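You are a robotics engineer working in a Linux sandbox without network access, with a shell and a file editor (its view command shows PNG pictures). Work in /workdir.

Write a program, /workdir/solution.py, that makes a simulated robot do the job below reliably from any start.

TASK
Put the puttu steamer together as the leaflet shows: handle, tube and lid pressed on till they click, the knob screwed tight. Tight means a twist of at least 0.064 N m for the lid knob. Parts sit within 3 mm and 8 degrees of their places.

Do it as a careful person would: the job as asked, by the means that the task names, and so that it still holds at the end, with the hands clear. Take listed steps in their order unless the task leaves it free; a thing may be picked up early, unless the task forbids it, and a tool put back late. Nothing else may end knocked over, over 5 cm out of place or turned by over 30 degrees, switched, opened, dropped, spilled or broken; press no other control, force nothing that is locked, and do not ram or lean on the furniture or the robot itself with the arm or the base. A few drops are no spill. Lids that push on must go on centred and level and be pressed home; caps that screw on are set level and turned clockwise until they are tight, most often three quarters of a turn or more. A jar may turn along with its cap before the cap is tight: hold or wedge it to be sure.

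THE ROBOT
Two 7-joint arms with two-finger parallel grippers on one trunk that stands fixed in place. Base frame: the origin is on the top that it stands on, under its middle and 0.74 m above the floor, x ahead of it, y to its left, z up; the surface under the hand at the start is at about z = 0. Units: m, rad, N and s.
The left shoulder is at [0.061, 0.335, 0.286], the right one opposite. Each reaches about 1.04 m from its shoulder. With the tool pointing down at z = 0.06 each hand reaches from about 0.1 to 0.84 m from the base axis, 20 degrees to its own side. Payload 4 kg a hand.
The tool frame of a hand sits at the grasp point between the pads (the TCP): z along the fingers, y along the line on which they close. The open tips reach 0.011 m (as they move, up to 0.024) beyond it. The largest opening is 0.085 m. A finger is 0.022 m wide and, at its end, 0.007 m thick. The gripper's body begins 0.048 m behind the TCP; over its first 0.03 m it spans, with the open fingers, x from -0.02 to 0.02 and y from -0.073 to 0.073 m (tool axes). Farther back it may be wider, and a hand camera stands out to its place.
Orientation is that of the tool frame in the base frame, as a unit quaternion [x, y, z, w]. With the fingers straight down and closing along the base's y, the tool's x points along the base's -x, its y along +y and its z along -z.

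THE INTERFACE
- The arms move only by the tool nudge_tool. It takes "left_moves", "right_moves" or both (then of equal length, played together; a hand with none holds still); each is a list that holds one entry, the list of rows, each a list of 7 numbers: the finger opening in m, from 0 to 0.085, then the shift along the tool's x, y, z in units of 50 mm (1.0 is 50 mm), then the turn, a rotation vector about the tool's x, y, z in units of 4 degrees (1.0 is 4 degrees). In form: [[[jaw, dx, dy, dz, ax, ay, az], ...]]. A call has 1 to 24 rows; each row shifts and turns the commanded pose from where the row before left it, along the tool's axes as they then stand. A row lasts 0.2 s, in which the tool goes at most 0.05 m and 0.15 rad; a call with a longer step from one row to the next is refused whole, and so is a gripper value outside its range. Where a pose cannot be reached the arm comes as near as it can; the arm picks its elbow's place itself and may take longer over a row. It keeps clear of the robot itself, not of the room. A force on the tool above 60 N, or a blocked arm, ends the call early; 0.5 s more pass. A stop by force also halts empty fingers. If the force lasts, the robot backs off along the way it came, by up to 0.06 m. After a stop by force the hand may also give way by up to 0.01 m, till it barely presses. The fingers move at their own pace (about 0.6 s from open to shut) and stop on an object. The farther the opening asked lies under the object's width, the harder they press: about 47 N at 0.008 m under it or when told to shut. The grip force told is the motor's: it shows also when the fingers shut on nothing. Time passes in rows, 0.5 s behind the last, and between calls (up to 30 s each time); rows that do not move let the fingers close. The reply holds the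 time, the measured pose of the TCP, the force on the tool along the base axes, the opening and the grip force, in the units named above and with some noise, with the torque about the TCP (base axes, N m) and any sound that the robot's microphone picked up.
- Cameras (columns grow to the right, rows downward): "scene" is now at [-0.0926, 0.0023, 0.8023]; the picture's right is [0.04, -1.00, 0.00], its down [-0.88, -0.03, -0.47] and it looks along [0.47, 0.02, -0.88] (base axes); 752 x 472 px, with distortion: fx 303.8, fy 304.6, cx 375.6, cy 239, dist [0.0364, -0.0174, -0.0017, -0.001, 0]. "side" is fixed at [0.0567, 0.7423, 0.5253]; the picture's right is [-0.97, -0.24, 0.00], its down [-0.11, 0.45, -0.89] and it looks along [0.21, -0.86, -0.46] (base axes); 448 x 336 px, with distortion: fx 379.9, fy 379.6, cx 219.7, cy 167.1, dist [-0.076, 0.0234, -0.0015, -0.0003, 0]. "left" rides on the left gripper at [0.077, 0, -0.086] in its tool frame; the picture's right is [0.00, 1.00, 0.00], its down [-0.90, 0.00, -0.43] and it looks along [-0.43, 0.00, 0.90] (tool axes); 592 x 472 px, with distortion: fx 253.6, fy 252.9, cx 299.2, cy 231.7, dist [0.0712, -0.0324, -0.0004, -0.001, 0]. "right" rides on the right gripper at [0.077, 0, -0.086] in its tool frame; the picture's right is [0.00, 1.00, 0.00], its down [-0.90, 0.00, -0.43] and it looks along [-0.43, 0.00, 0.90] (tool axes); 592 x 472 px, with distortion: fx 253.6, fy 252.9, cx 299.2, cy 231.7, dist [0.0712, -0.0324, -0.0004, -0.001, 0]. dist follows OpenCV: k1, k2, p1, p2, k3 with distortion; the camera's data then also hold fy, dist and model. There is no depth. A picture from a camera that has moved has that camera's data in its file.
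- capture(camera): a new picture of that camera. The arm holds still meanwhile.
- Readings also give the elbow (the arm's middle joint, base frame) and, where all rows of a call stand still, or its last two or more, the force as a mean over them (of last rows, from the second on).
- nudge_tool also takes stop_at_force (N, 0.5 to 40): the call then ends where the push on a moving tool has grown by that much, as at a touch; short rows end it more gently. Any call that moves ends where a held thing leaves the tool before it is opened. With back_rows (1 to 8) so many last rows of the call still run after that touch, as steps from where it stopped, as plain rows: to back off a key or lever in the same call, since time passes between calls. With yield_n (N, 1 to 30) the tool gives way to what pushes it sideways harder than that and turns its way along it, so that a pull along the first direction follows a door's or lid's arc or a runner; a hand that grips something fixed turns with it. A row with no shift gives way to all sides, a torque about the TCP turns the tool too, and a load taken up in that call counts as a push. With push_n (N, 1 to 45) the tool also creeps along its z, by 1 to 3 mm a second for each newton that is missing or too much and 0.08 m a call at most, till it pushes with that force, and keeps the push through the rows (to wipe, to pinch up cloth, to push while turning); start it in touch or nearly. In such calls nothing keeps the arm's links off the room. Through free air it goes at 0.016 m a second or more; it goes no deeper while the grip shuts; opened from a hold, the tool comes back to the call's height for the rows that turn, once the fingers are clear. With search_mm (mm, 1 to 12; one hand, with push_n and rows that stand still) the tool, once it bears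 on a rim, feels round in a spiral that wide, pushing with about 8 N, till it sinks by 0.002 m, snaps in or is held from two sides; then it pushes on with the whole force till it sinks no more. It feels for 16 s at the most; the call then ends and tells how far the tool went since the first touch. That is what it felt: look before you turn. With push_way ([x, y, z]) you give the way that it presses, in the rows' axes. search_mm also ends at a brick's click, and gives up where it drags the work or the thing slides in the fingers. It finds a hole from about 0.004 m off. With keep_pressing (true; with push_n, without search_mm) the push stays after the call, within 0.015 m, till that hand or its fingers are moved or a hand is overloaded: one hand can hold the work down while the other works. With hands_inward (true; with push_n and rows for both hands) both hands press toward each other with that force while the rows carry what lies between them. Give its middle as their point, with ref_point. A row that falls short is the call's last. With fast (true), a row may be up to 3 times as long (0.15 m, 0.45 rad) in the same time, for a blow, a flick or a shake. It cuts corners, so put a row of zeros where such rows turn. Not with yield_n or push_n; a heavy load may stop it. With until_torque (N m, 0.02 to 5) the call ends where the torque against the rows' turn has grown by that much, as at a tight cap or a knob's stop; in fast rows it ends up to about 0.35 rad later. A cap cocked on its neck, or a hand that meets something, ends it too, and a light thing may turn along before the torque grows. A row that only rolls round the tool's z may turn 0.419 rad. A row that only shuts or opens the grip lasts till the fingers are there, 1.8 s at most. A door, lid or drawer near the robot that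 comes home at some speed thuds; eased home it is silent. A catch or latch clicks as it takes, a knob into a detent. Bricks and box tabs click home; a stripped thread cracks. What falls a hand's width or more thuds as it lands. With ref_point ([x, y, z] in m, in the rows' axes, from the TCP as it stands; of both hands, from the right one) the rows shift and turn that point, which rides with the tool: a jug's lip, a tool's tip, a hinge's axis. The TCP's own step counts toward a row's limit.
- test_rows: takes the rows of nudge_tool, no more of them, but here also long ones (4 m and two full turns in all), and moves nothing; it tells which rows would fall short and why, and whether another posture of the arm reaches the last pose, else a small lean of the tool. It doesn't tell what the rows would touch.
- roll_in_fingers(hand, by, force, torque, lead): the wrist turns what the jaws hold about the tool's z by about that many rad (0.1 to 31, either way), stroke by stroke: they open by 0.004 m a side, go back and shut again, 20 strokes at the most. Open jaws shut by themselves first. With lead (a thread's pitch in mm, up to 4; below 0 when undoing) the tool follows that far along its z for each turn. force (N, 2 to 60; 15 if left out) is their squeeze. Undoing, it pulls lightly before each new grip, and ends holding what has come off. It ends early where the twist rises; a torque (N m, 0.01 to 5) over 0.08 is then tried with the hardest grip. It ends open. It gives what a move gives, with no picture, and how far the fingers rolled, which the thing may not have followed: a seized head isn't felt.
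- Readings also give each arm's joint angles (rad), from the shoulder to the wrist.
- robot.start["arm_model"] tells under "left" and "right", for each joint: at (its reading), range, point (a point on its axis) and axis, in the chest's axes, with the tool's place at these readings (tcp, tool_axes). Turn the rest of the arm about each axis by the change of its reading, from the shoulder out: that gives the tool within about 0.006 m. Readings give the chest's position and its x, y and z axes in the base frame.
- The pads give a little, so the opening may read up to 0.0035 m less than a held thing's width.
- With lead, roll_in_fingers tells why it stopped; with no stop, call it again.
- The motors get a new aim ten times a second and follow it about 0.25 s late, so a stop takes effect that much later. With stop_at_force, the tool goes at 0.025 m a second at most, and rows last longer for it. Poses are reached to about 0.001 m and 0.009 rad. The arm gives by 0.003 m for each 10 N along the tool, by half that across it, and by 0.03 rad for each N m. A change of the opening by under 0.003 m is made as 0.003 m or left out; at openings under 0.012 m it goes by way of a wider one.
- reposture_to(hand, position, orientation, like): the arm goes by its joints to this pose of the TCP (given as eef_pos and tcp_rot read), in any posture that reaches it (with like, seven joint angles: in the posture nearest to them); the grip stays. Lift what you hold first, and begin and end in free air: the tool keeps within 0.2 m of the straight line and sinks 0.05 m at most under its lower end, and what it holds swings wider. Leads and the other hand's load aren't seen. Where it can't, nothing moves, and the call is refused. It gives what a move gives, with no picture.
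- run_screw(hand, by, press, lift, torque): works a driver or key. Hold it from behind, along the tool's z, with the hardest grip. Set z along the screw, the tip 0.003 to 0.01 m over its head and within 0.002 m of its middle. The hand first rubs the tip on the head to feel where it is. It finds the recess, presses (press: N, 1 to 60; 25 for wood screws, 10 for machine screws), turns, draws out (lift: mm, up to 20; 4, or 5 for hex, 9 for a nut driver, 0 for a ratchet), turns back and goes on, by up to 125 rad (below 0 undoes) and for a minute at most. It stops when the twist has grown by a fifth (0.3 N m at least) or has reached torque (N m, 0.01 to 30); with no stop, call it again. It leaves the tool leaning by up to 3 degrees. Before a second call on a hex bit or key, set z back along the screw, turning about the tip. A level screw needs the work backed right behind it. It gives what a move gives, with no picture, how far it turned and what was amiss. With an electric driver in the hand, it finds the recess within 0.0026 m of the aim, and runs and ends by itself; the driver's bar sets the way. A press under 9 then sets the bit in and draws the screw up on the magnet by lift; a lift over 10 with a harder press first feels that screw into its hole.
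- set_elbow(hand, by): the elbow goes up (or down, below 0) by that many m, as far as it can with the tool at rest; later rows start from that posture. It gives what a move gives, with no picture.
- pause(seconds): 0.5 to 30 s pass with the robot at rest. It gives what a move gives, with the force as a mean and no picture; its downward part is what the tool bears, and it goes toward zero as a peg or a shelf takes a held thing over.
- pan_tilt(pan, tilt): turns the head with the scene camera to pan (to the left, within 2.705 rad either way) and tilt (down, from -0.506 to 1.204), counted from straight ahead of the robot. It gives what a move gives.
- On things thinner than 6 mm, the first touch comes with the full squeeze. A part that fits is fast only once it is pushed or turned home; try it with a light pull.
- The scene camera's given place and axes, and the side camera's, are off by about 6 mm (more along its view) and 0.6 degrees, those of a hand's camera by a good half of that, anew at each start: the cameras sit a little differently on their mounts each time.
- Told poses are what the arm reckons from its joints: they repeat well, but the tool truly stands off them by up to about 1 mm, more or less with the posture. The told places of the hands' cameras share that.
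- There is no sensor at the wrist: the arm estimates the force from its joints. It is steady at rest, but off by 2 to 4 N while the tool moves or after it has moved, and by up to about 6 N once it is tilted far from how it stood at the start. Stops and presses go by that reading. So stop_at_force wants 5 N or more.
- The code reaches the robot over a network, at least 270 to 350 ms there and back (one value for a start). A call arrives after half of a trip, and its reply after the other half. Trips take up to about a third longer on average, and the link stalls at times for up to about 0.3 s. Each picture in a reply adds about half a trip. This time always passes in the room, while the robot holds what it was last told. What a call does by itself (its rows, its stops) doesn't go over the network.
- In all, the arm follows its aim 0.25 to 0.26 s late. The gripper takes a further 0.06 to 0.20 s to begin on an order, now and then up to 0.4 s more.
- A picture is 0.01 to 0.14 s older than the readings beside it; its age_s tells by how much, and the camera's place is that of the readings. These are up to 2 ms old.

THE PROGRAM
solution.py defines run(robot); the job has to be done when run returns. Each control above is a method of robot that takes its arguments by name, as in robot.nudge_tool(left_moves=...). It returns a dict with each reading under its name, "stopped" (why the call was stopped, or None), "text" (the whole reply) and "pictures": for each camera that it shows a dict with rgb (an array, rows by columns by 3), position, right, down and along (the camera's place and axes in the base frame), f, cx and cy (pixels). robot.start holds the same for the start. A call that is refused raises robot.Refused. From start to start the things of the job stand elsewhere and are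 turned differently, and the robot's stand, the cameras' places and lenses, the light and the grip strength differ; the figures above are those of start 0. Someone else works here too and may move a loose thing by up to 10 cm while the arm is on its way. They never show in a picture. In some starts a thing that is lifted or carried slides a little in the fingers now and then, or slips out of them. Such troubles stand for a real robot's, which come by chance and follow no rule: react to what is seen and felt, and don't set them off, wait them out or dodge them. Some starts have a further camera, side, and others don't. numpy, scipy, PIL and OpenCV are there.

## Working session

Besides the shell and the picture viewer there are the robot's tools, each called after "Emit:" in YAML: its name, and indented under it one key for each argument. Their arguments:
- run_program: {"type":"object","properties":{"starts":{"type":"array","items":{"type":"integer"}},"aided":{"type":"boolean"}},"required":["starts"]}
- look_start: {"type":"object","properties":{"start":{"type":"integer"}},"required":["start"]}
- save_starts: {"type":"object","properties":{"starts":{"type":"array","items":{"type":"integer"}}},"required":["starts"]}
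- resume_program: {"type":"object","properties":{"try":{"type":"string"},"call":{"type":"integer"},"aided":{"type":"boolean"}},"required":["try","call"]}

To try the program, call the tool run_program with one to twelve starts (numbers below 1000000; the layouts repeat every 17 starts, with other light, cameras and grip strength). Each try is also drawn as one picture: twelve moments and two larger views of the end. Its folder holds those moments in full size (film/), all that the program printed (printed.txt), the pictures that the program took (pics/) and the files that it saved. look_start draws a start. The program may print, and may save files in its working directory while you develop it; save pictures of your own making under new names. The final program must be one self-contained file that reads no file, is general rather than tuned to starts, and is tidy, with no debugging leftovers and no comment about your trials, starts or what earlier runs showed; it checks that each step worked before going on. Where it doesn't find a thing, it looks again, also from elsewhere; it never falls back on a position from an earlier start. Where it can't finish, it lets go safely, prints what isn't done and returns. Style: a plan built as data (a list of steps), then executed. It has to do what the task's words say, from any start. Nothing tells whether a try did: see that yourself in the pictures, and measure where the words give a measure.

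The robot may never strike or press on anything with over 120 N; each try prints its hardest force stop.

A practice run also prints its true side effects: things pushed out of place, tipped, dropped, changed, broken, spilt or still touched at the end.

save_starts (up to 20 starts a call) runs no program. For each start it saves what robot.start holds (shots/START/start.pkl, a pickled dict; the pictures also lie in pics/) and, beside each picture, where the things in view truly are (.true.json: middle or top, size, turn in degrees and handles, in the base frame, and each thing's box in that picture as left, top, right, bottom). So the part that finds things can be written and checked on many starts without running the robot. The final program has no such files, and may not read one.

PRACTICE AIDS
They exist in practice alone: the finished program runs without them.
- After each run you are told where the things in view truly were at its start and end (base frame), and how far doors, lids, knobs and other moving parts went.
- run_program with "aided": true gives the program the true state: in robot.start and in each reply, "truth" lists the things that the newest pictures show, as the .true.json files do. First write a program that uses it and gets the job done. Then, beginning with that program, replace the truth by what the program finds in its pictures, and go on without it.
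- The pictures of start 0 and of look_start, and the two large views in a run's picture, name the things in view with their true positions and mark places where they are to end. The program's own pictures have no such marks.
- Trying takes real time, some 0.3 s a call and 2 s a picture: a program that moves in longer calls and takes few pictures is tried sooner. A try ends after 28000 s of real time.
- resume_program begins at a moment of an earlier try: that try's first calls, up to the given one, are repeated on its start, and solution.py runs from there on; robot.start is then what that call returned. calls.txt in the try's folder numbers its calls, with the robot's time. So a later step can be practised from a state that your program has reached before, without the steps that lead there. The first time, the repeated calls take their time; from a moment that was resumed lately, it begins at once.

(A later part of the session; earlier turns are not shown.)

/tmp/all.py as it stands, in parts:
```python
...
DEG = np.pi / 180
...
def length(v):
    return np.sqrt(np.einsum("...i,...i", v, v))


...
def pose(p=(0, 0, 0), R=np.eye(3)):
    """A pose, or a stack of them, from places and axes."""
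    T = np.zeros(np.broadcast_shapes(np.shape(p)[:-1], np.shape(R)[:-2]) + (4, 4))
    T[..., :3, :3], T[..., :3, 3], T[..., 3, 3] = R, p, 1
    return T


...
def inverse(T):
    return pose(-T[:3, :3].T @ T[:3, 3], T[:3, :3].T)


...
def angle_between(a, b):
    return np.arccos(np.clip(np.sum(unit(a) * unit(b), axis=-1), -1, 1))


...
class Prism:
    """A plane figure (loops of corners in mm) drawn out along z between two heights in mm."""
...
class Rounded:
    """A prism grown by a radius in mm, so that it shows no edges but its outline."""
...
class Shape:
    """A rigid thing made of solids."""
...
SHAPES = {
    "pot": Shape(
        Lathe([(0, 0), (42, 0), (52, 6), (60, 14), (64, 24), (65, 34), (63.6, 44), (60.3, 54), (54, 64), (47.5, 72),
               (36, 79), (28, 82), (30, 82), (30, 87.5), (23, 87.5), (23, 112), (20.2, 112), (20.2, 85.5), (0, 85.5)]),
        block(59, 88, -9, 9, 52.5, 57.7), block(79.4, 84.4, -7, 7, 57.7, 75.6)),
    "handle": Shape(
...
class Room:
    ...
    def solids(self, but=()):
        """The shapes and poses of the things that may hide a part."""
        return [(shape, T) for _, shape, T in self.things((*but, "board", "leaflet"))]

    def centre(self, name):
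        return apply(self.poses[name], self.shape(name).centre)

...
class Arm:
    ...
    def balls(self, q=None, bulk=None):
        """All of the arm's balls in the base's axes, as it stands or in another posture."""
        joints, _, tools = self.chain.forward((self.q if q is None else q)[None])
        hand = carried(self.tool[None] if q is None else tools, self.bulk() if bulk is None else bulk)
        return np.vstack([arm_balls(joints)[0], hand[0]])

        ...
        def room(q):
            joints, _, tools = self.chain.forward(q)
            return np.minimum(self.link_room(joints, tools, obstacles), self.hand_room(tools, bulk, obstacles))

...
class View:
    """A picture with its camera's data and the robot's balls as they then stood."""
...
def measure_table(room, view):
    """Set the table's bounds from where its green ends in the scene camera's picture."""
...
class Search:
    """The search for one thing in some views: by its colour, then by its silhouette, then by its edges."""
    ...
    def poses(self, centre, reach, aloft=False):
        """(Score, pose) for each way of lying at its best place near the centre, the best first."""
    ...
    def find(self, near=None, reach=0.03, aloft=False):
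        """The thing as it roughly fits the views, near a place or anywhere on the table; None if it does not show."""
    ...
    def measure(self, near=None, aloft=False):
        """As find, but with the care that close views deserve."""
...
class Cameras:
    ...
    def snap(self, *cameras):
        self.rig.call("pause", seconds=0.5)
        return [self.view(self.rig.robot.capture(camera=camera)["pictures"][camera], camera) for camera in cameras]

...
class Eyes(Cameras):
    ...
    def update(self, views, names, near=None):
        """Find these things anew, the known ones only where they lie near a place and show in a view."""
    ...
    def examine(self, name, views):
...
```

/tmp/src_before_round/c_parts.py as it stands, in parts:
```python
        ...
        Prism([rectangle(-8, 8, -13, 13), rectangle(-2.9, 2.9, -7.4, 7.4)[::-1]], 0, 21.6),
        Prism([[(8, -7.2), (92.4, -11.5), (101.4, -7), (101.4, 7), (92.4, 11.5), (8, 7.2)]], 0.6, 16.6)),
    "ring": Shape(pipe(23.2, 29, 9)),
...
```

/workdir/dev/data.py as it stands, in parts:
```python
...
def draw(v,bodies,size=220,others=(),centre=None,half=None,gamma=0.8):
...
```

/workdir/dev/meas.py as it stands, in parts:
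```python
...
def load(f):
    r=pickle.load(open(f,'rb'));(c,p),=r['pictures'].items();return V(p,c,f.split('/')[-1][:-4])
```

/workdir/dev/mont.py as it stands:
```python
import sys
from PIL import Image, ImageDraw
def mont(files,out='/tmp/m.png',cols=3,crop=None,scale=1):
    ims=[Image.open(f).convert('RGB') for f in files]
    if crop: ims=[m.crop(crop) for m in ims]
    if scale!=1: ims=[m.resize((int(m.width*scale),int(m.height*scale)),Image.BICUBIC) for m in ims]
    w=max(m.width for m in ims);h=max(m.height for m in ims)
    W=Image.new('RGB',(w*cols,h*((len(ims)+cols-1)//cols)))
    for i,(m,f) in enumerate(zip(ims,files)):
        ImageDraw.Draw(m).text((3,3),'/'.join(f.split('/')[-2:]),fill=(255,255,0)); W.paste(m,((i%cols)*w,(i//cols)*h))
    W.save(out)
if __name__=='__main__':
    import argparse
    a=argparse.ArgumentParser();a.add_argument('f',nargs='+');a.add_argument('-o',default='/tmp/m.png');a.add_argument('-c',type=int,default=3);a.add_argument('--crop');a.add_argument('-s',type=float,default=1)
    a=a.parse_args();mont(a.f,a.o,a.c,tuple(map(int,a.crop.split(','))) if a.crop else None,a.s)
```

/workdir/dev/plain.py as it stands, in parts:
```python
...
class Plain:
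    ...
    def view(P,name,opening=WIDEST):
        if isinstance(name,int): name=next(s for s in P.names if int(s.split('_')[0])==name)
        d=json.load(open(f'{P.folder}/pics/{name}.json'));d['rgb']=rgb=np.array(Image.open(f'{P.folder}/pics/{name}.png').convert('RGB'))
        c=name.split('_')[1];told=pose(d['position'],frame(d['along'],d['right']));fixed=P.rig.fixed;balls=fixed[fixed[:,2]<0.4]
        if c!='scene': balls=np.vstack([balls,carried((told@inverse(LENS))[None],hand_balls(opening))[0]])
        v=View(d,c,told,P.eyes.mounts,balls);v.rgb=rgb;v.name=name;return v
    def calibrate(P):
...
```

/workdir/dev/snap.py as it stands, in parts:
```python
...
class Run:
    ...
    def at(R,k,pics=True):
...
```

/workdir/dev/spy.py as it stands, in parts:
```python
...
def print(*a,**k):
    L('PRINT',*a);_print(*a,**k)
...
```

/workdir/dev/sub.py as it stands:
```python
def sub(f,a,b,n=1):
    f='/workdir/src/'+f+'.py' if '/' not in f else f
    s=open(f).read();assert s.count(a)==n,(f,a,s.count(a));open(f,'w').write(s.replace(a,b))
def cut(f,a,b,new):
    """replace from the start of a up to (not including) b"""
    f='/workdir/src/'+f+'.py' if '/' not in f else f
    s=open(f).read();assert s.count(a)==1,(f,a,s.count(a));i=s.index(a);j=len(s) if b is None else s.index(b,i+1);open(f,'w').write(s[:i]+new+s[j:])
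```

```bash
cd /workdir; export OMP_NUM_THREADS=1 OPENBLAS_NUM_THREADS=1; PYTHONPATH=dev python - <<'E'
from sub import *
sub('src/c_parts.py','''        Prism([[(8, -7.2), (92.4, -11.5), (101.4, -7), (101.4, 7), (92.4, 11.5), (8, 7.2)]], 0.6, 16.6)),''',
'''        Rounded(Prism([[(6.4, -5.7), (93.3, -10.1), (99.6, -5.5), (99.6, 5.5), (93.3, 10.1), (6.4, 5.7)]], 3, 14.4), 2.4)),''')
E
cat > /tmp/c.py <<'E'
exec(open('/workdir/dev/plain.py').read())
for n in sys.argv[1:]:
    P=Plain(f'041_start{n}').calibrate();print(n,P.ok,flush=True)
E
time python /tmp/c.py 69 70 71 72 74 75 77 78 79 80; cat /tmp/cal1.txt | cut -c1-130
```

```text
69 True
037_start54 True  e0 [16.  7.] e [ 0.2 -0.1] yaw-0.1 scene2 boards 2 hands 0.2mm 0.05deg cpu39
037_start55 True  e0 [ 7. -3.] e [ 0.  -0.7] yaw-0.0 scene2 boards 2 hands 0.0mm 0.02deg cpu38
037_start57 True  e0 [-1. -4.] e [ 0.4 -0.4] yaw-0.3 scene2 boards 2 hands 0.2mm 0.05deg cpu37
037_start58 False  e0 [4. 5.] e [-0.7  2.7] yaw-0.6 scene4 boards 2 hands 3.8mm 0.26deg cpu39
037_start61 True  e0 [50. 16.] e [0.1 0.1] yaw-0.1 scene1 boards 2 hands 0.2mm 0.02deg cpu36
037_start63 True  e0 [8. 5.] e [-0.1 -0.1] yaw-0.3 scene1 boards 2 hands 0.1mm 0.04deg cpu38
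037_start64 True  e0 [ 4. -3.] e [-0. -0.] yaw-0.3 scene2 boards 2 hands 0.1mm 0.03deg cpu35
037_start68 True  e0 [-0.  7.] e [-0.1  0.2] yaw-0.4 scene1 boards 2 hands 0.3mm 0.04deg cpu39Traceback (most recent call last):
  File "/tmp/c.py", line 3, in <module>
    P=Plain(f'041_start{n}').calibrate();print(n,P.ok,flush=True)
  File "<string>", line 23, in calibrate
  File "/tmp/all.py", line 1624, in adjust
    pot = Search(room, "pot", views).measure(room.centre("pot"))
                                             ~~~~~~~~~~~^^^^^^^
  File "/tmp/all.py", line 682, in centre
    return apply(self.poses[name], self.shape(name).centre)
                 ~~~~~~~~~~^^^^^^
KeyError: 'pot'

real	0m52.501s
user	0m51.760s
sys	0m0.117s
```

```bash
cd /workdir; export OMP_NUM_THREADS=1 OPENBLAS_NUM_THREADS=1; cat > /tmp/t.py <<'E'
exec(open('/workdir/dev/plain.py').read())
P=Plain('041_start70');ims=[]
for n in (3,16,77):
    P.room.poses.clear();v=P.view(n);measure_table(P.room,v);P.eyes.update([v],('leaflet',));b=Search(P.room,'pot',[v]).find();print(n,list(P.room.poses),b.support,b.weakest,b.likeness,b.centre)
    ims.append(cv2.resize(v.rgb,(640,402)))
    ims.append(draw(v,[b],402))
Image.fromarray(np.vstack([np.hstack(ims[2*i:2*i+2]) for i in range(3)])).save('/tmp/m.png')
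E
python /tmp/t.py; cat runs/041_start70/printed.txt
```

```text
3 ['leaflet'] 0.46363403655069885 0.46363403655069885 0.49752888 [ 0.25 -0.11  0.06]
16 ['leaflet'] 0.45050445488659124 0.45050445488659124 0.50387836 [ 0.25 -0.11  0.06]
77 ['leaflet'] 0.1296610379962512 0.1296610379962512 0.64355445 [ 0.11 -0.66  0.06]
survey the table: the pot or the leaflet does not show
The steamer is put together.
```

View /tmp/m.png

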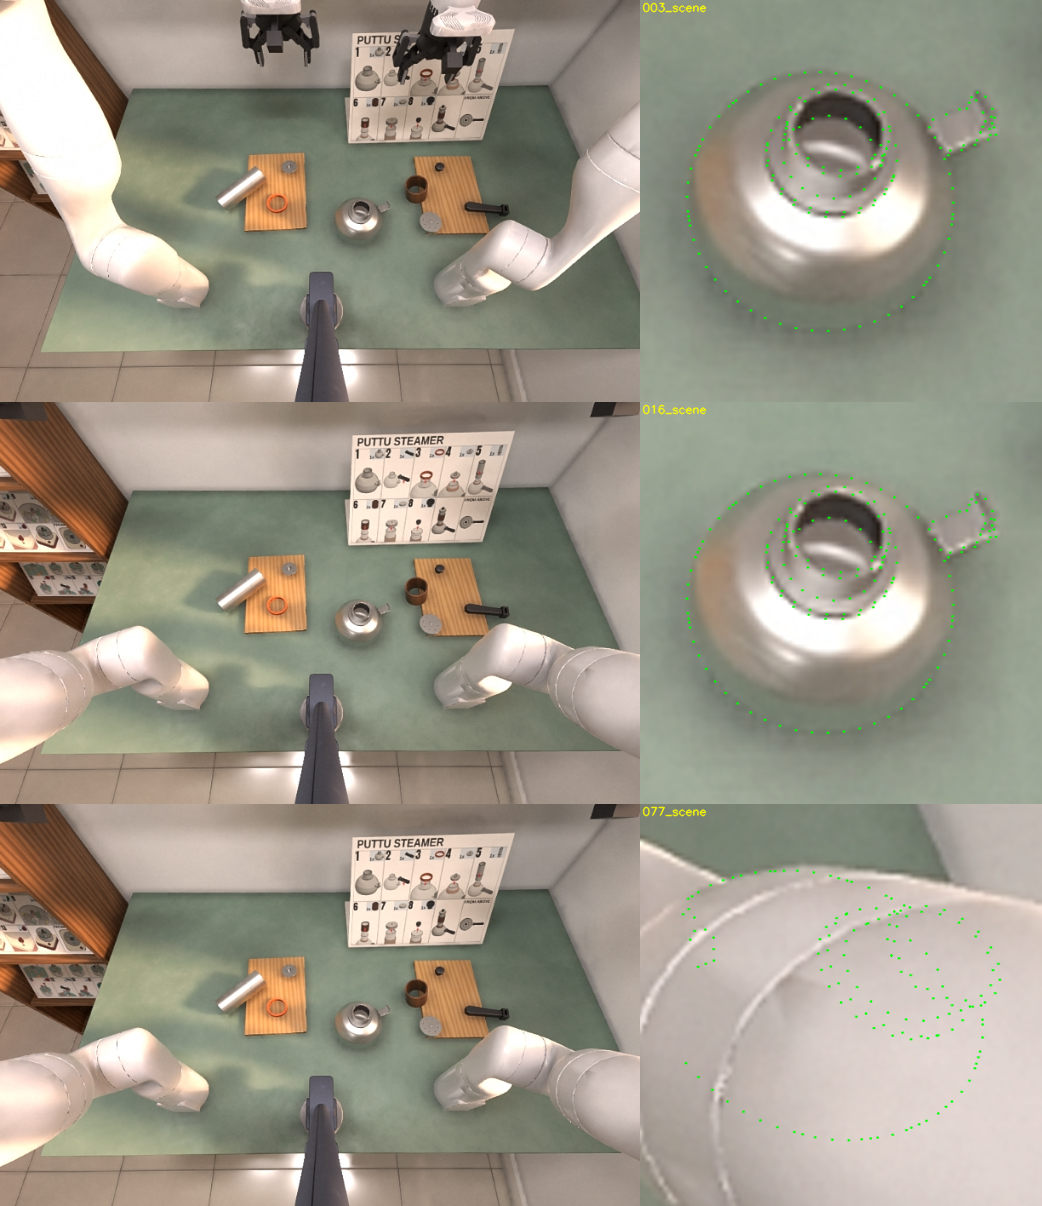

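```bash
cd /workdir; export OMP_NUM_THREADS=1 OPENBLAS_NUM_THREADS=1; PYTHONPATH=dev python - <<'E'
from sub import *
sub('dev/plain.py',"        v=View(d,","        else: balls=np.vstack([balls,*(a.balls(a.rest) for a in P.rig.arms)])\n        v=View(d,")
E
time python /tmp/c.py 70 71 72 74 75 77 78 79 80; cat /tmp/cal1.txt | cut -c1-130 | tail -7
```

```text
70 True
71 True
72 True
74 True
75 True
77 True
78 True
79 True
80 True
040_start36 True  e0 [9. 1.] e [0.8 0.4] yaw-0.3 scene2 boards 2 hands 0.2mm 0.02deg cpu37
040_start39 True  e0 [14.  4.] e [0.6 0.3] yaw0.0 scene2 boards 2 hands 0.2mm 0.08deg cpu39
042_start70 True resurvey e0 [15.  4.] e [0.5 0.4] yaw-0.3 scene2 boards 2 hands 0.1mm 0.05deg cpu39
042_start72 True  e0 [-10.  -5.] e [-0.1 -0.6] yaw-0.1 scene2 boards 2 hands 0.1mm 0.02deg cpu34
042_start73 True  e0 [13.  3.] e [0.7 0.1] yaw-0.0 scene2 boards 2 hands 0.1mm 0.05deg cpu36
042_start74 True  e0 [-9. -5.] e [-0.2 -0.5] yaw-0.1 scene1 boards 2 hands 0.2mm 0.03deg cpu33
042_start76 True  e0 [2. 3.] e [ 0.2 -0.4] yaw0.0 scene32 boards 2 hands 0.6mm 0.16deg cpu38
real	7m28.295s
user	7m25.547s
sys	0m0.447s
```

```bash
cd /workdir; export OMP_NUM_THREADS=1 OPENBLAS_NUM_THREADS=1; cat > dev/flips.py <<'E'
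"""Benchmark of the handle's way up:  flips.py old|new [part of 2]"""
exec(open('/workdir/dev/plain.py').read());exec(open('/workdir/dev/snap.py').read().split('\n',2)[2])
if 'old' in sys.argv: SHAPES['handle']=Shape(SHAPES['handle'].solids[0],Prism([[(8, -7.2), (92.4, -11.5), (101.4, -7), (101.4, 7), (92.4, 11.5), (8, 7.2)]], 0.6, 16.6))
def cases():
    for n in (69,70,71,72,73,74,75,77,78,79,80):
        P=Plain(f'041_start{n}').calibrate();room=P.room
        t=next(t for t in json.load(open(f'/workdir/shots/{n%17}/pics/000_scene.true.json')) if t['name']=='pot handle');c=np.array(t['centre']);vs=[]
        for s in P.names[P.k+1:P.k+14]:
            v=P.view(s,.07)
            if angle_between(c-v.eye,v.pose[:3,2])<7*DEG and length(c-v.eye)>0.17: vs.append(v)
            elif vs: break
        if vs: yield f'041_{n}',room,vs,c,t['tilt']
    for f in sorted(glob.glob('/workdir/runs/0*/spy.pkl')):
        f=f.split('/')[-2]
        if f<'037' or f=='042_start76': continue
        R=Run(f)
        for k,s in enumerate(R.snaps):
            if s['what']=='measure' and s['extra'][0]=='handle' and len(s['extra'][1][1])==2 and not s['kw'].get('aloft') and 'handle' in s['truth']:
                try: j,s,a=R.at(k)
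                except IndexError: continue
                yield f,j.room,j.search.views,np.array(s['truth']['handle']['centre']),s['truth']['handle']['tilt'];break
part=[int(a) for a in sys.argv[1:] if a.isdigit()]
for i,(name,room,vs,c,tilt) in enumerate(cases()):
    if part and i%2!=part[0]: continue
    t0=time.process_time();line=f'{name:12s} t{tilt:3.0f}'
    for m in ((1,2,3) if 'all' in sys.argv else (2,))[:len(vs)]:
        room.poses.pop('handle',None);b=Search(room,'handle',vs[:m]).measure(c)
        got=angle_between(b.T[:3,2],Z)/DEG
        line+=f" | {'OK ' if abs(got-tilt)<30 else 'BAD'} s{b.support:.2f} ev{b.evidence:4.0f} lead{b.lead:4.0f} dt{abs(got-tilt):5.1f} e{length(b.centre-c)*1e3:.1f}"
    print(line,'tilts',[round(angle_between(v.eye-c,Z)/DEG) for v in vs],f'cpu{time.process_time()-t0:.0f}',flush=True)
E
python dev/flips.py old > /tmp/f_old.txt 2>&1 & python dev/flips.py new > /tmp/f_new.txt 2>&1; wait; paste -d'\n' /tmp/f_old.txt /dev/null | grep . | cut -c1-100 > /tmp/a; cut -c18-66 /tmp/f_new.txt | paste /tmp/a - 
```

```text
Traceback (most recent call last):	ecent call last):
  File "/workdir/dev/flips.py", line 23, in <module>	dev/flips.py", line 23, in <module>
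    for i,(name,room,vs,c,tilt) in enumerate(cases()):	oom,vs,c,tilt) in enumerate(cases()):
  File "/workdir/dev/flips.py", line 7, in cases	dev/flips.py", line 7, in cases
    t=next(t for t in json.load(open(f'/workdir/shots/{n%17}/pics/000_scene.true.json')) if t['name'	t in json.load(open(f'/workdir/shots/{n%17}/pics/
  File "/workdir/dev/flips.py", line 7, in <genexpr>	dev/flips.py", line 7, in <genexpr>
    t=next(t for t in json.load(open(f'/workdir/shots/{n%17}/pics/000_scene.true.json')) if t['name'	t in json.load(open(f'/workdir/shots/{n%17}/pics/
                                                                                            ~^^^^^^^	                                                 
TypeError: string indices must be integers, not 'str'	 indices must be integers, not 'str'
```

```bash
cd /workdir; export OMP_NUM_THREADS=1 OPENBLAS_NUM_THREADS=1; sed -i "s/000_scene.true.json')) if/000_scene.true.json'))['things'] if/" dev/flips.py
python dev/flips.py old > /tmp/f_old.txt 2>&1 & python dev/flips.py new > /tmp/f_new.txt 2>&1; wait; cut -c1-100 /tmp/f_old.txt > /tmp/a; cut -c18-62 /tmp/f_new.txt | paste /tmp/a - 
```

```text
041_69       t  0 | OK  s0.58 ev 385 lead 130 dt  2.5 e0.9 tilts [41, 40] cpu3	 | OK  s0.70 ev 446 lead 203 dt  0.2 e1.0 til
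041_70       t  0 | OK  s0.55 ev 334 lead  67 dt  4.7 e0.8 tilts [40, 39] cpu2	 | OK  s0.67 ev 422 lead 153 dt  0.1 e1.0 til
041_71       t  0 | OK  s0.50 ev 261 lead  25 dt  8.8 e0.8 tilts [26, 40] cpu3	 | OK  s0.64 ev 366 lead 146 dt  0.7 e0.8 til
041_72       t 10 | OK  s0.45 ev 197 lead 108 dt  1.5 e1.0 tilts [40, 41, 63] cpu2	 | OK  s0.53 ev 232 lead 108 dt  0.4 e0.8 til
041_73       t  0 | BAD s0.53 ev 318 lead  21 dt177.6 e1.6 tilts [23, 24, 28] cpu2	 | OK  s0.60 ev 348 lead  76 dt  0.6 e0.4 til
041_74       t  0 | OK  s0.57 ev 364 lead  91 dt  1.7 e1.8 tilts [25, 26, 29] cpu2	 | OK  s0.72 ev 452 lead  91 dt  0.9 e1.0 til
041_75       t 11 | OK  s0.57 ev 397 lead  90 dt  1.9 e1.6 tilts [24, 39] cpu3	 | OK  s0.68 ev 446 lead 116 dt  0.5 e1.0 til
041_77       t  0 | OK  s0.57 ev 372 lead 144 dt  1.5 e0.3 tilts [24, 39] cpu2	 | OK  s0.68 ev 426 lead 177 dt  0.3 e0.5 til
041_78       t  0 | OK  s0.61 ev 394 lead  47 dt  1.8 e0.6 tilts [24, 39] cpu2	 | OK  s0.71 ev 402 lead 114 dt  1.4 e1.6 til
041_79       t  0 | OK  s0.53 ev 324 lead  69 dt  0.6 e1.0 tilts [39, 39] cpu2	 | OK  s0.62 ev 367 lead 164 dt  0.3 e0.8 til
041_80       t  0 | OK  s0.66 ev 441 lead 127 dt  1.3 e0.4 tilts [26, 40] cpu2	 | OK  s0.67 ev 387 lead 120 dt  3.4 e0.4 til
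037_start54  t  0 | OK  s0.55 ev 348 lead  90 dt  1.9 e0.8 tilts [40, 39] cpu2	 | OK  s0.69 ev 421 lead 153 dt  0.5 e0.7 til
037_start55  t 10 | OK  s0.54 ev 339 lead 122 dt  0.9 e0.8 tilts [25, 39] cpu2	 | OK  s0.63 ev 368 lead 135 dt  0.4 e0.5 til
037_start57  t  0 | BAD s0.58 ev 375 lead  27 dt178.1 e7.0 tilts [25, 26] cpu2	 | OK  s0.71 ev 454 lead  92 dt  1.0 e0.5 til
037_start58  t 11 | OK  s0.56 ev 344 lead 109 dt  2.0 e1.9 tilts [40, 25] cpu2	 | OK  s0.53 ev 243 lead  25 dt  0.0 e5.1 til
037_start61  t  0 | OK  s0.54 ev 286 lead  52 dt  7.3 e0.2 tilts [25, 40] cpu2	 | OK  s0.70 ev 405 lead 122 dt  0.8 e0.5 til
037_start63  t  0 | OK  s0.64 ev 431 lead 119 dt  1.2 e1.1 tilts [25, 41] cpu2	 | OK  s0.67 ev 389 lead 112 dt  3.4 e0.6 til
037_start64  t  0 | OK  s0.68 ev 471 lead  89 dt  1.4 e1.5 tilts [24, 40] cpu2	 | OK  s0.74 ev 455 lead 153 dt  0.3 e1.2 til
037_start68  t  0 | OK  s0.66 ev 408 lead 113 dt  1.6 e0.7 tilts [26, 41] cpu2	 | OK  s0.72 ev 409 lead 158 dt  0.1 e0.8 til
039_start51  t  0 | OK  s0.57 ev 241 lead 130 dt  0.3 e1.9 tilts [46, 51] cpu2	 | OK  s0.61 ev 255 lead 115 dt  0.3 e2.3 til
039_start68  t  0 | OK  s0.56 ev 238 lead  47 dt  0.3 e1.8 tilts [63, 46] cpu2	 | OK  s0.66 ev 276 lead  86 dt  0.7 e1.6 til
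040_start36  t  0 | OK  s0.53 ev 260 lead 122 dt  0.4 e2.4 tilts [58, 46] cpu2	 | OK  s0.60 ev 267 lead 116 dt  0.2 e2.0 til
040_start39  t  0 | OK  s0.61 ev 345 lead 109 dt  0.3 e1.0 tilts [51, 59] cpu2	 | OK  s0.68 ev 341 lead 136 dt  0.1 e1.0 til
040_start55  t 10 | OK  s0.45 ev 163 lead  61 dt  1.6 e1.3 tilts [56, 59] cpu2	 | OK  s0.46 ev 137 lead  82 dt  1.2 e1.3 til
040_start64  t  0 | BAD s0.51 ev  97 lead   3 dt173.6 e6.1 tilts [58, 58] cpu2	 | BAD s0.64 ev  88 lead   1 dt178.1 e3.1 til
042_start70  t  0 | OK  s0.57 ev 367 lead  97 dt  1.6 e1.2 tilts [40, 40] cpu2	 | OK  s0.65 ev 389 lead 127 dt  0.3 e0.9 til
042_start72  t 10 | OK  s0.54 ev 273 lead 103 dt  2.2 e2.2 tilts [11, 41] cpu2	 | OK  s0.57 ev 266 lead  66 dt  0.1 e1.1 til
042_start73  t  0 | OK  s0.55 ev 349 lead  65 dt  1.7 e1.4 tilts [24, 25] cpu2	 | OK  s0.61 ev 360 lead  93 dt  1.3 e1.5 til
042_start74  t  0 | OK  s0.61 ev 422 lead  67 dt  3.1 e1.4 tilts [25, 25] cpu2	 | OK  s0.72 ev 463 lead 123 dt  1.2 e0.5 til
```

```bash
cd /workdir/runs/041_start74/pics; ls | grep png | sort -n | sed -n 22,60p | tr '\n' ' '; python ../../../dev/mont.py 090_right.png 095_right.png 109_left.png 125_left.png 143_right.png 146_left.png 155_left.png 163_left.png 184_left.png 213_right.png 217_right.png 220_right.png -c 4 -s 0.75
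```

```text
109_left.png 125_left.png 126_right.png 130_left.png 131_right.png 143_right.png 146_left.png 150_left.png 151_right.png 155_left.png 156_right.png 163_left.png 164_right.png 172_right.png 184_left.png 210_right.png 213_right.png 217_right.png 220_right.png 225_right.png 236_left.png 257_left.png 258_right.png 261_left.png 262_right.png 274_right.png 277_left.png 280_left.png 281_right.png 286_left.png 287_right.png 293_left.png 294_right.png 302_right.png 313_left.png 335_right.png 339_right.png 343_left.png 347_left.png 
```

View /tmp/m.png

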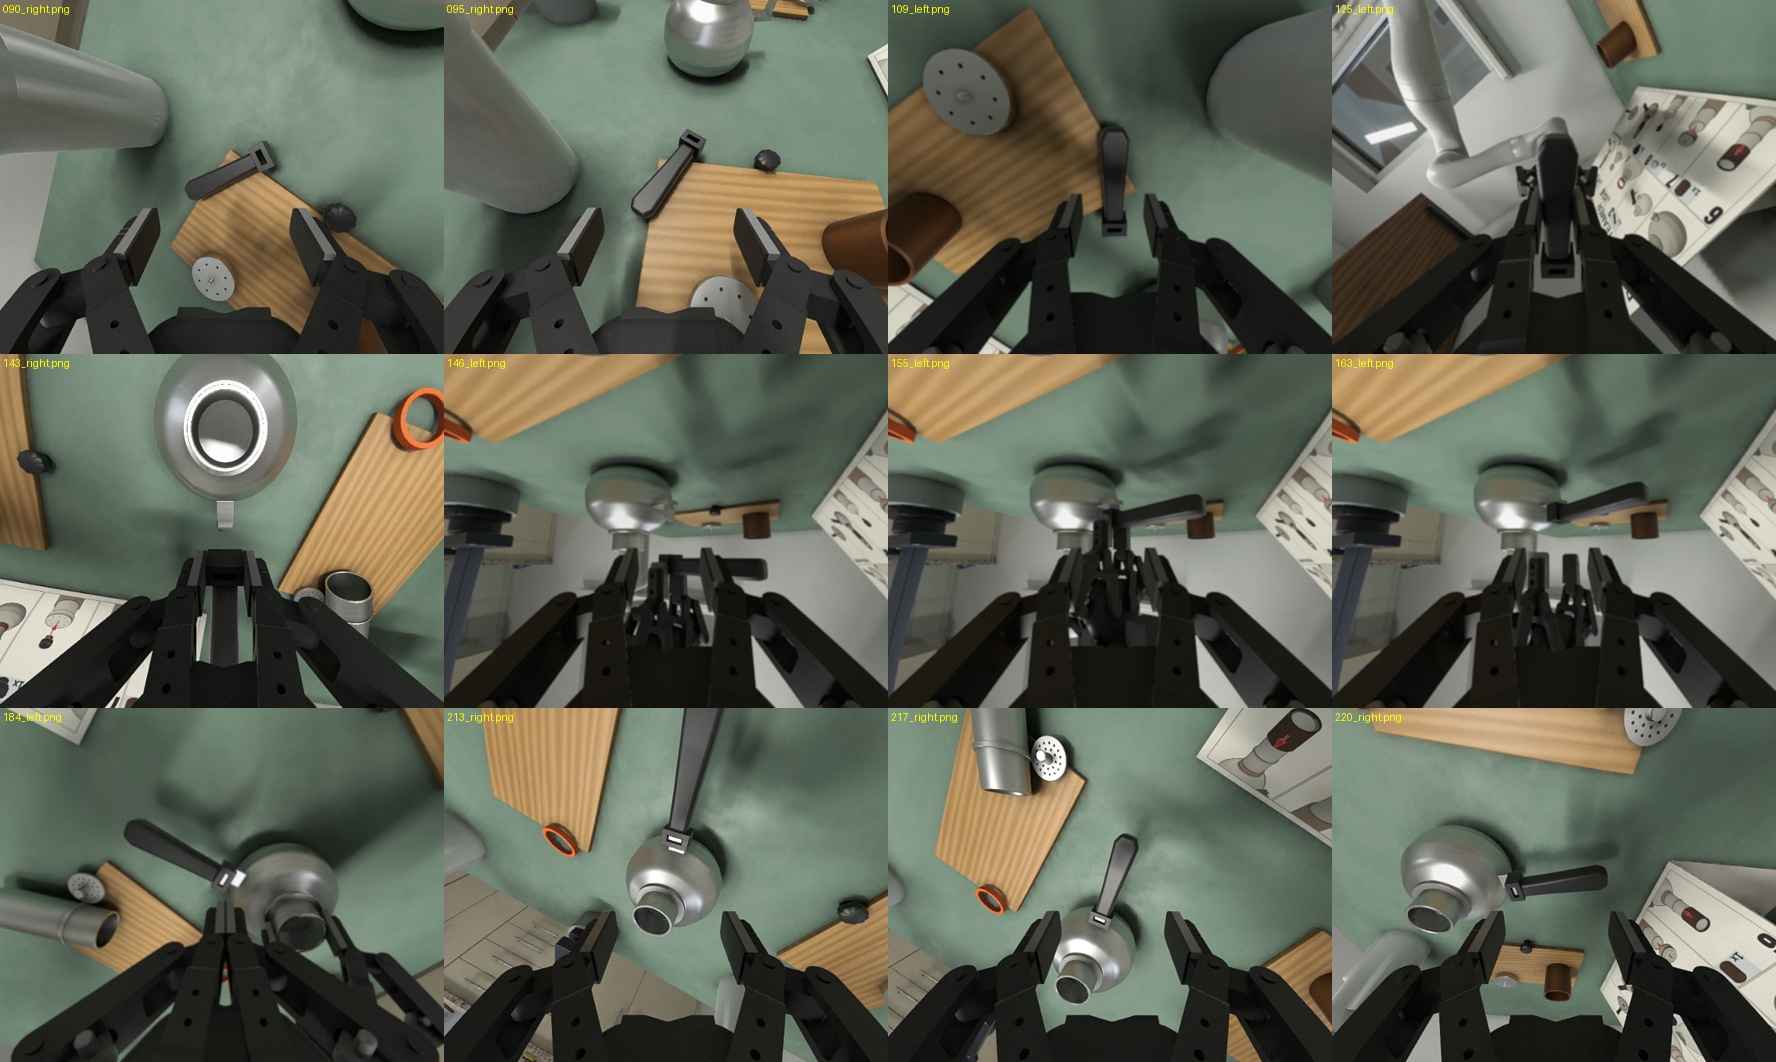

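```bash
cd /workdir/runs/041_start72/pics; ls | grep png | sort -n | sed -n 18,75p | tr '\n' ' '; python ../../../dev/mont.py 089_right.png 093_right.png 096_right.png 103_right.png 121_left.png 142_left.png 146_right.png 164_right.png 186_left.png 208_right.png 212_right.png 217_right.png -c 4 -s 0.75
```

```text
071_right.png 084_right.png 089_right.png 093_right.png 096_right.png 103_right.png 121_left.png 122_right.png 126_left.png 127_right.png 142_left.png 146_right.png 150_left.png 151_right.png 155_left.png 156_right.png 163_left.png 164_right.png 173_right.png 186_left.png 208_right.png 212_right.png 217_right.png 220_right.png 223_right.png 227_right.png 233_right.png 245_right.png 255_right.png 258_right.png 262_right.png 266_right.png 269_right.png 273_right.png 277_right.png 281_left.png 284_left.png 295_right.png 303_right.png 310_left.png 313_left.png 314_right.png 318_left.png 319_right.png 323_left.png 324_right.png 333_right.png 341_right.png 344_right.png 349_left.png 353_left.png 361_right.png 371_right.png 375_left.png 378_left.png 379_right.png 383_left.png 384_right.png 
```

View /tmp/m.png

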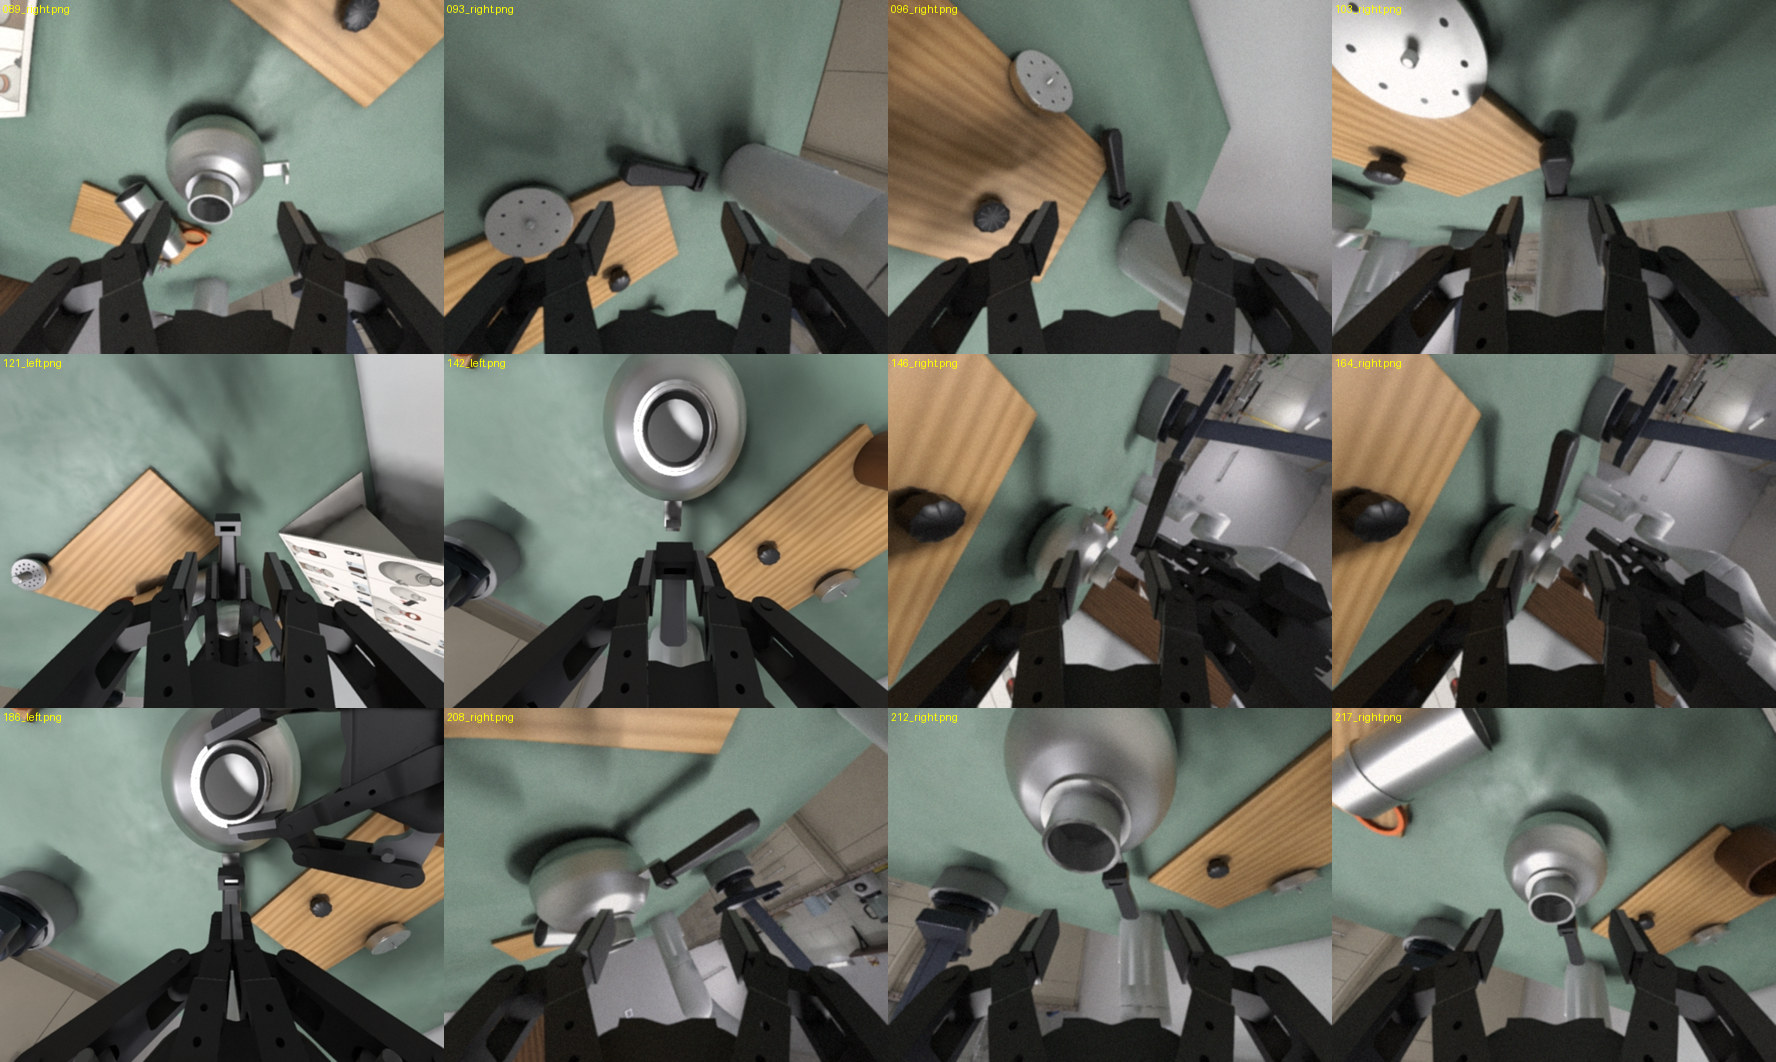

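```bash
cd /workdir; export OMP_NUM_THREADS=1 OPENBLAS_NUM_THREADS=1; grep -n "unlike(" src/*.py; grep -n "\.look(" src/*.py; cat > /tmp/t.py <<'E'
exec(open('/workdir/dev/plain.py').read())
P=Plain('041_start72').calibrate();room=P.room
vs=[P.view(n,.07) for n in (84,89)];b=Search(room,'pot',vs).measure(room.centre('pot'));room.poses['pot']=b.T;room.poses.pop('handle')
_fit=fit
def fit(bodies,*a,**k):
    _fit(bodies,*a,**k);print(' | '.join(f's{b.support:.2f} w{b.weakest:.2f} ev{b.evidence:.0f} {b.T[:3,3]*1e3}' for b in bodies))
for pair in ((208,212),(163,164),(217,220)):
    print(pair,P.eyes.examine('handle',[P.view(n,.07) for n in pair]),room.mounted.get('handle',np.eye(4))[2,3])
E
python /tmp/t.py
```

```text
src/k_look.py:11:def unlike(views, target, angle=45 * DEG, roll=0):
src/l_eyes.py:36:                own.append(self.look(target, 0.2, (15, 35, 50), unlike(own, target, roll=1.2), "pot", arm))
src/l_eyes.py:73:            taken.append(self.look(place, distance, (10, 25, 40), unlike(views, place), name))
src/l_eyes.py:184:        wish = slantwise if name == "handle" else unlike(views, mouth[:3, 3], 70 * DEG)
src/l_eyes.py:217:            views.append(self.look(target, 0.2, (40, 55, 70), unlike(views, target, 60 * DEG), "pot"))
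src/k_look.py:84:                views.append(self.look(np.array([x, y * arm.side, 0]), 0.36, (0, 15, 30), arm=arm))
src/l_eyes.py:36:                own.append(self.look(target, 0.2, (15, 35, 50), unlike(own, target, roll=1.2), "pot", arm))
src/l_eyes.py:73:            taken.append(self.look(place, distance, (10, 25, 40), unlike(views, place), name))
src/l_eyes.py:185:        self.gauge(arm, views + [self.look(mouth[:3, 3], 0.18, (55, 70, 80), wish, "pot", arm.other)])
src/l_eyes.py:217:            views.append(self.look(target, 0.2, (40, 55, 70), unlike(views, target, 60 * DEG), "pot"))
src/n_job.py:56:            self.eyes.spot(name, self.eyes.look(self.room.centre(name), 0.22, (10, 25), name=name))
s0.25 w0.24 ev-141 [301.95 -85.67   0.23]
s0.24 w0.23 ev-133 [301.79 -85.37   0.34] | s0.58 w0.52 ev271 [ 244.26 -144.93   57.35]
s0.25 w0.25 ev-114 [301.87 -85.74   0.24] | s0.15 w0.13 ev-155 [ 246.43 -145.73   64.59]
s0.25 w0.25 ev-118 [302.08 -85.58   0.21] | s0.20 w0.06 ev-119 [ 243.83 -142.22   72.6 ]
s0.24 w0.24 ev-145 [301.94 -85.73   0.22] | s0.17 w0.10 ev-142 [ 243.63 -142.53   78.77]
(208, 212) False 0.0
s0.31 w0.20 ev47 [300.31 -84.48   0.43]
s0.34 w0.20 ev98 [300.01 -84.54   0.45] | s0.62 w0.59 ev336 [ 240.5  -141.8    59.17]
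s0.34 w0.22 ev110 [300.02 -84.52   0.43] | s0.62 w0.59 ev336 [ 240.51 -141.84   59.29]
s0.33 w0.21 ev85 [300.14 -84.46   0.41] | s0.24 w0.15 ev-60 [ 241.   -141.59   69.8 ]
s0.33 w0.21 ev88 [300.24 -84.62   0.43] | s0.25 w0.18 ev-59 [ 239.49 -143.79   73.12]
(163, 164) True 0.058
s0.38 w0.33 ev222 [301.04 -85.53   0.42]
s0.40 w0.35 ev252 [301.04 -85.62   0.41] | s0.56 w0.51 ev178 [ 244.21 -145.12   58.07]
s0.41 w0.36 ev267 [301.04 -85.64   0.41] | s0.56 w0.51 ev188 [ 244.29 -145.15   58.16]
s0.40 w0.34 ev252 [301.07 -85.54   0.42] | s0.30 w0.20 ev4 [ 238.89 -147.41   60.07]
s0.40 w0.34 ev248 [301.12 -85.53   0.42] | s0.17 w0.14 ev-90 [ 241.83 -147.97   75.67]
(217, 220) True 0.058
```

```bash
cd /workdir; export OMP_NUM_THREADS=1 OPENBLAS_NUM_THREADS=1; cat > /tmp/t.py <<'E'
exec(open('/workdir/dev/plain.py').read())
P=Plain('041_start72').calibrate();room=P.room
vs=[P.view(n,.07) for n in (84,89)];b=Search(room,'pot',vs).measure(room.centre('pot'));room.poses['pot']=b.T;room.poses.pop('handle')
yaw=lambda T:np.arctan2(T[1,0],T[0,0])/DEG
_fit=fit;L=[]
def fit(bodies,*a,**k):
    _fit(bodies,*a,**k);L.append(bodies)
ims=[]
for pair in ((163,164),(208,212),(217,220)):
    vs=[P.view(n,.07) for n in pair];L.clear();r=P.eyes.examine('handle',vs);p,h=L[1]
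    print(pair,r,'yaw',yaw(p.T),yaw(h.T),(inverse(p.T)@h.T)[:3,3]*1e3,p.support)
    if pair[0]>200: ims+=[draw(v,[p,h],450) for v in vs]
Image.fromarray(np.hstack(ims)).save('/tmp/m.png')
E
python /tmp/t.py
```

```text
(163, 164) True yaw -135.4866044000188 -135.74206172931218 [82.64 -1.03 58.7 ] 0.3368490340250261
(208, 212) False yaw -138.05772451576902 -133.82911239743447 [82.83  5.84 57.34] 0.2872999052522647
(217, 220) False yaw -137.99254234512466 -134.77067714363386 [81.95  0.76 57.81] 0.41167564940572204
```

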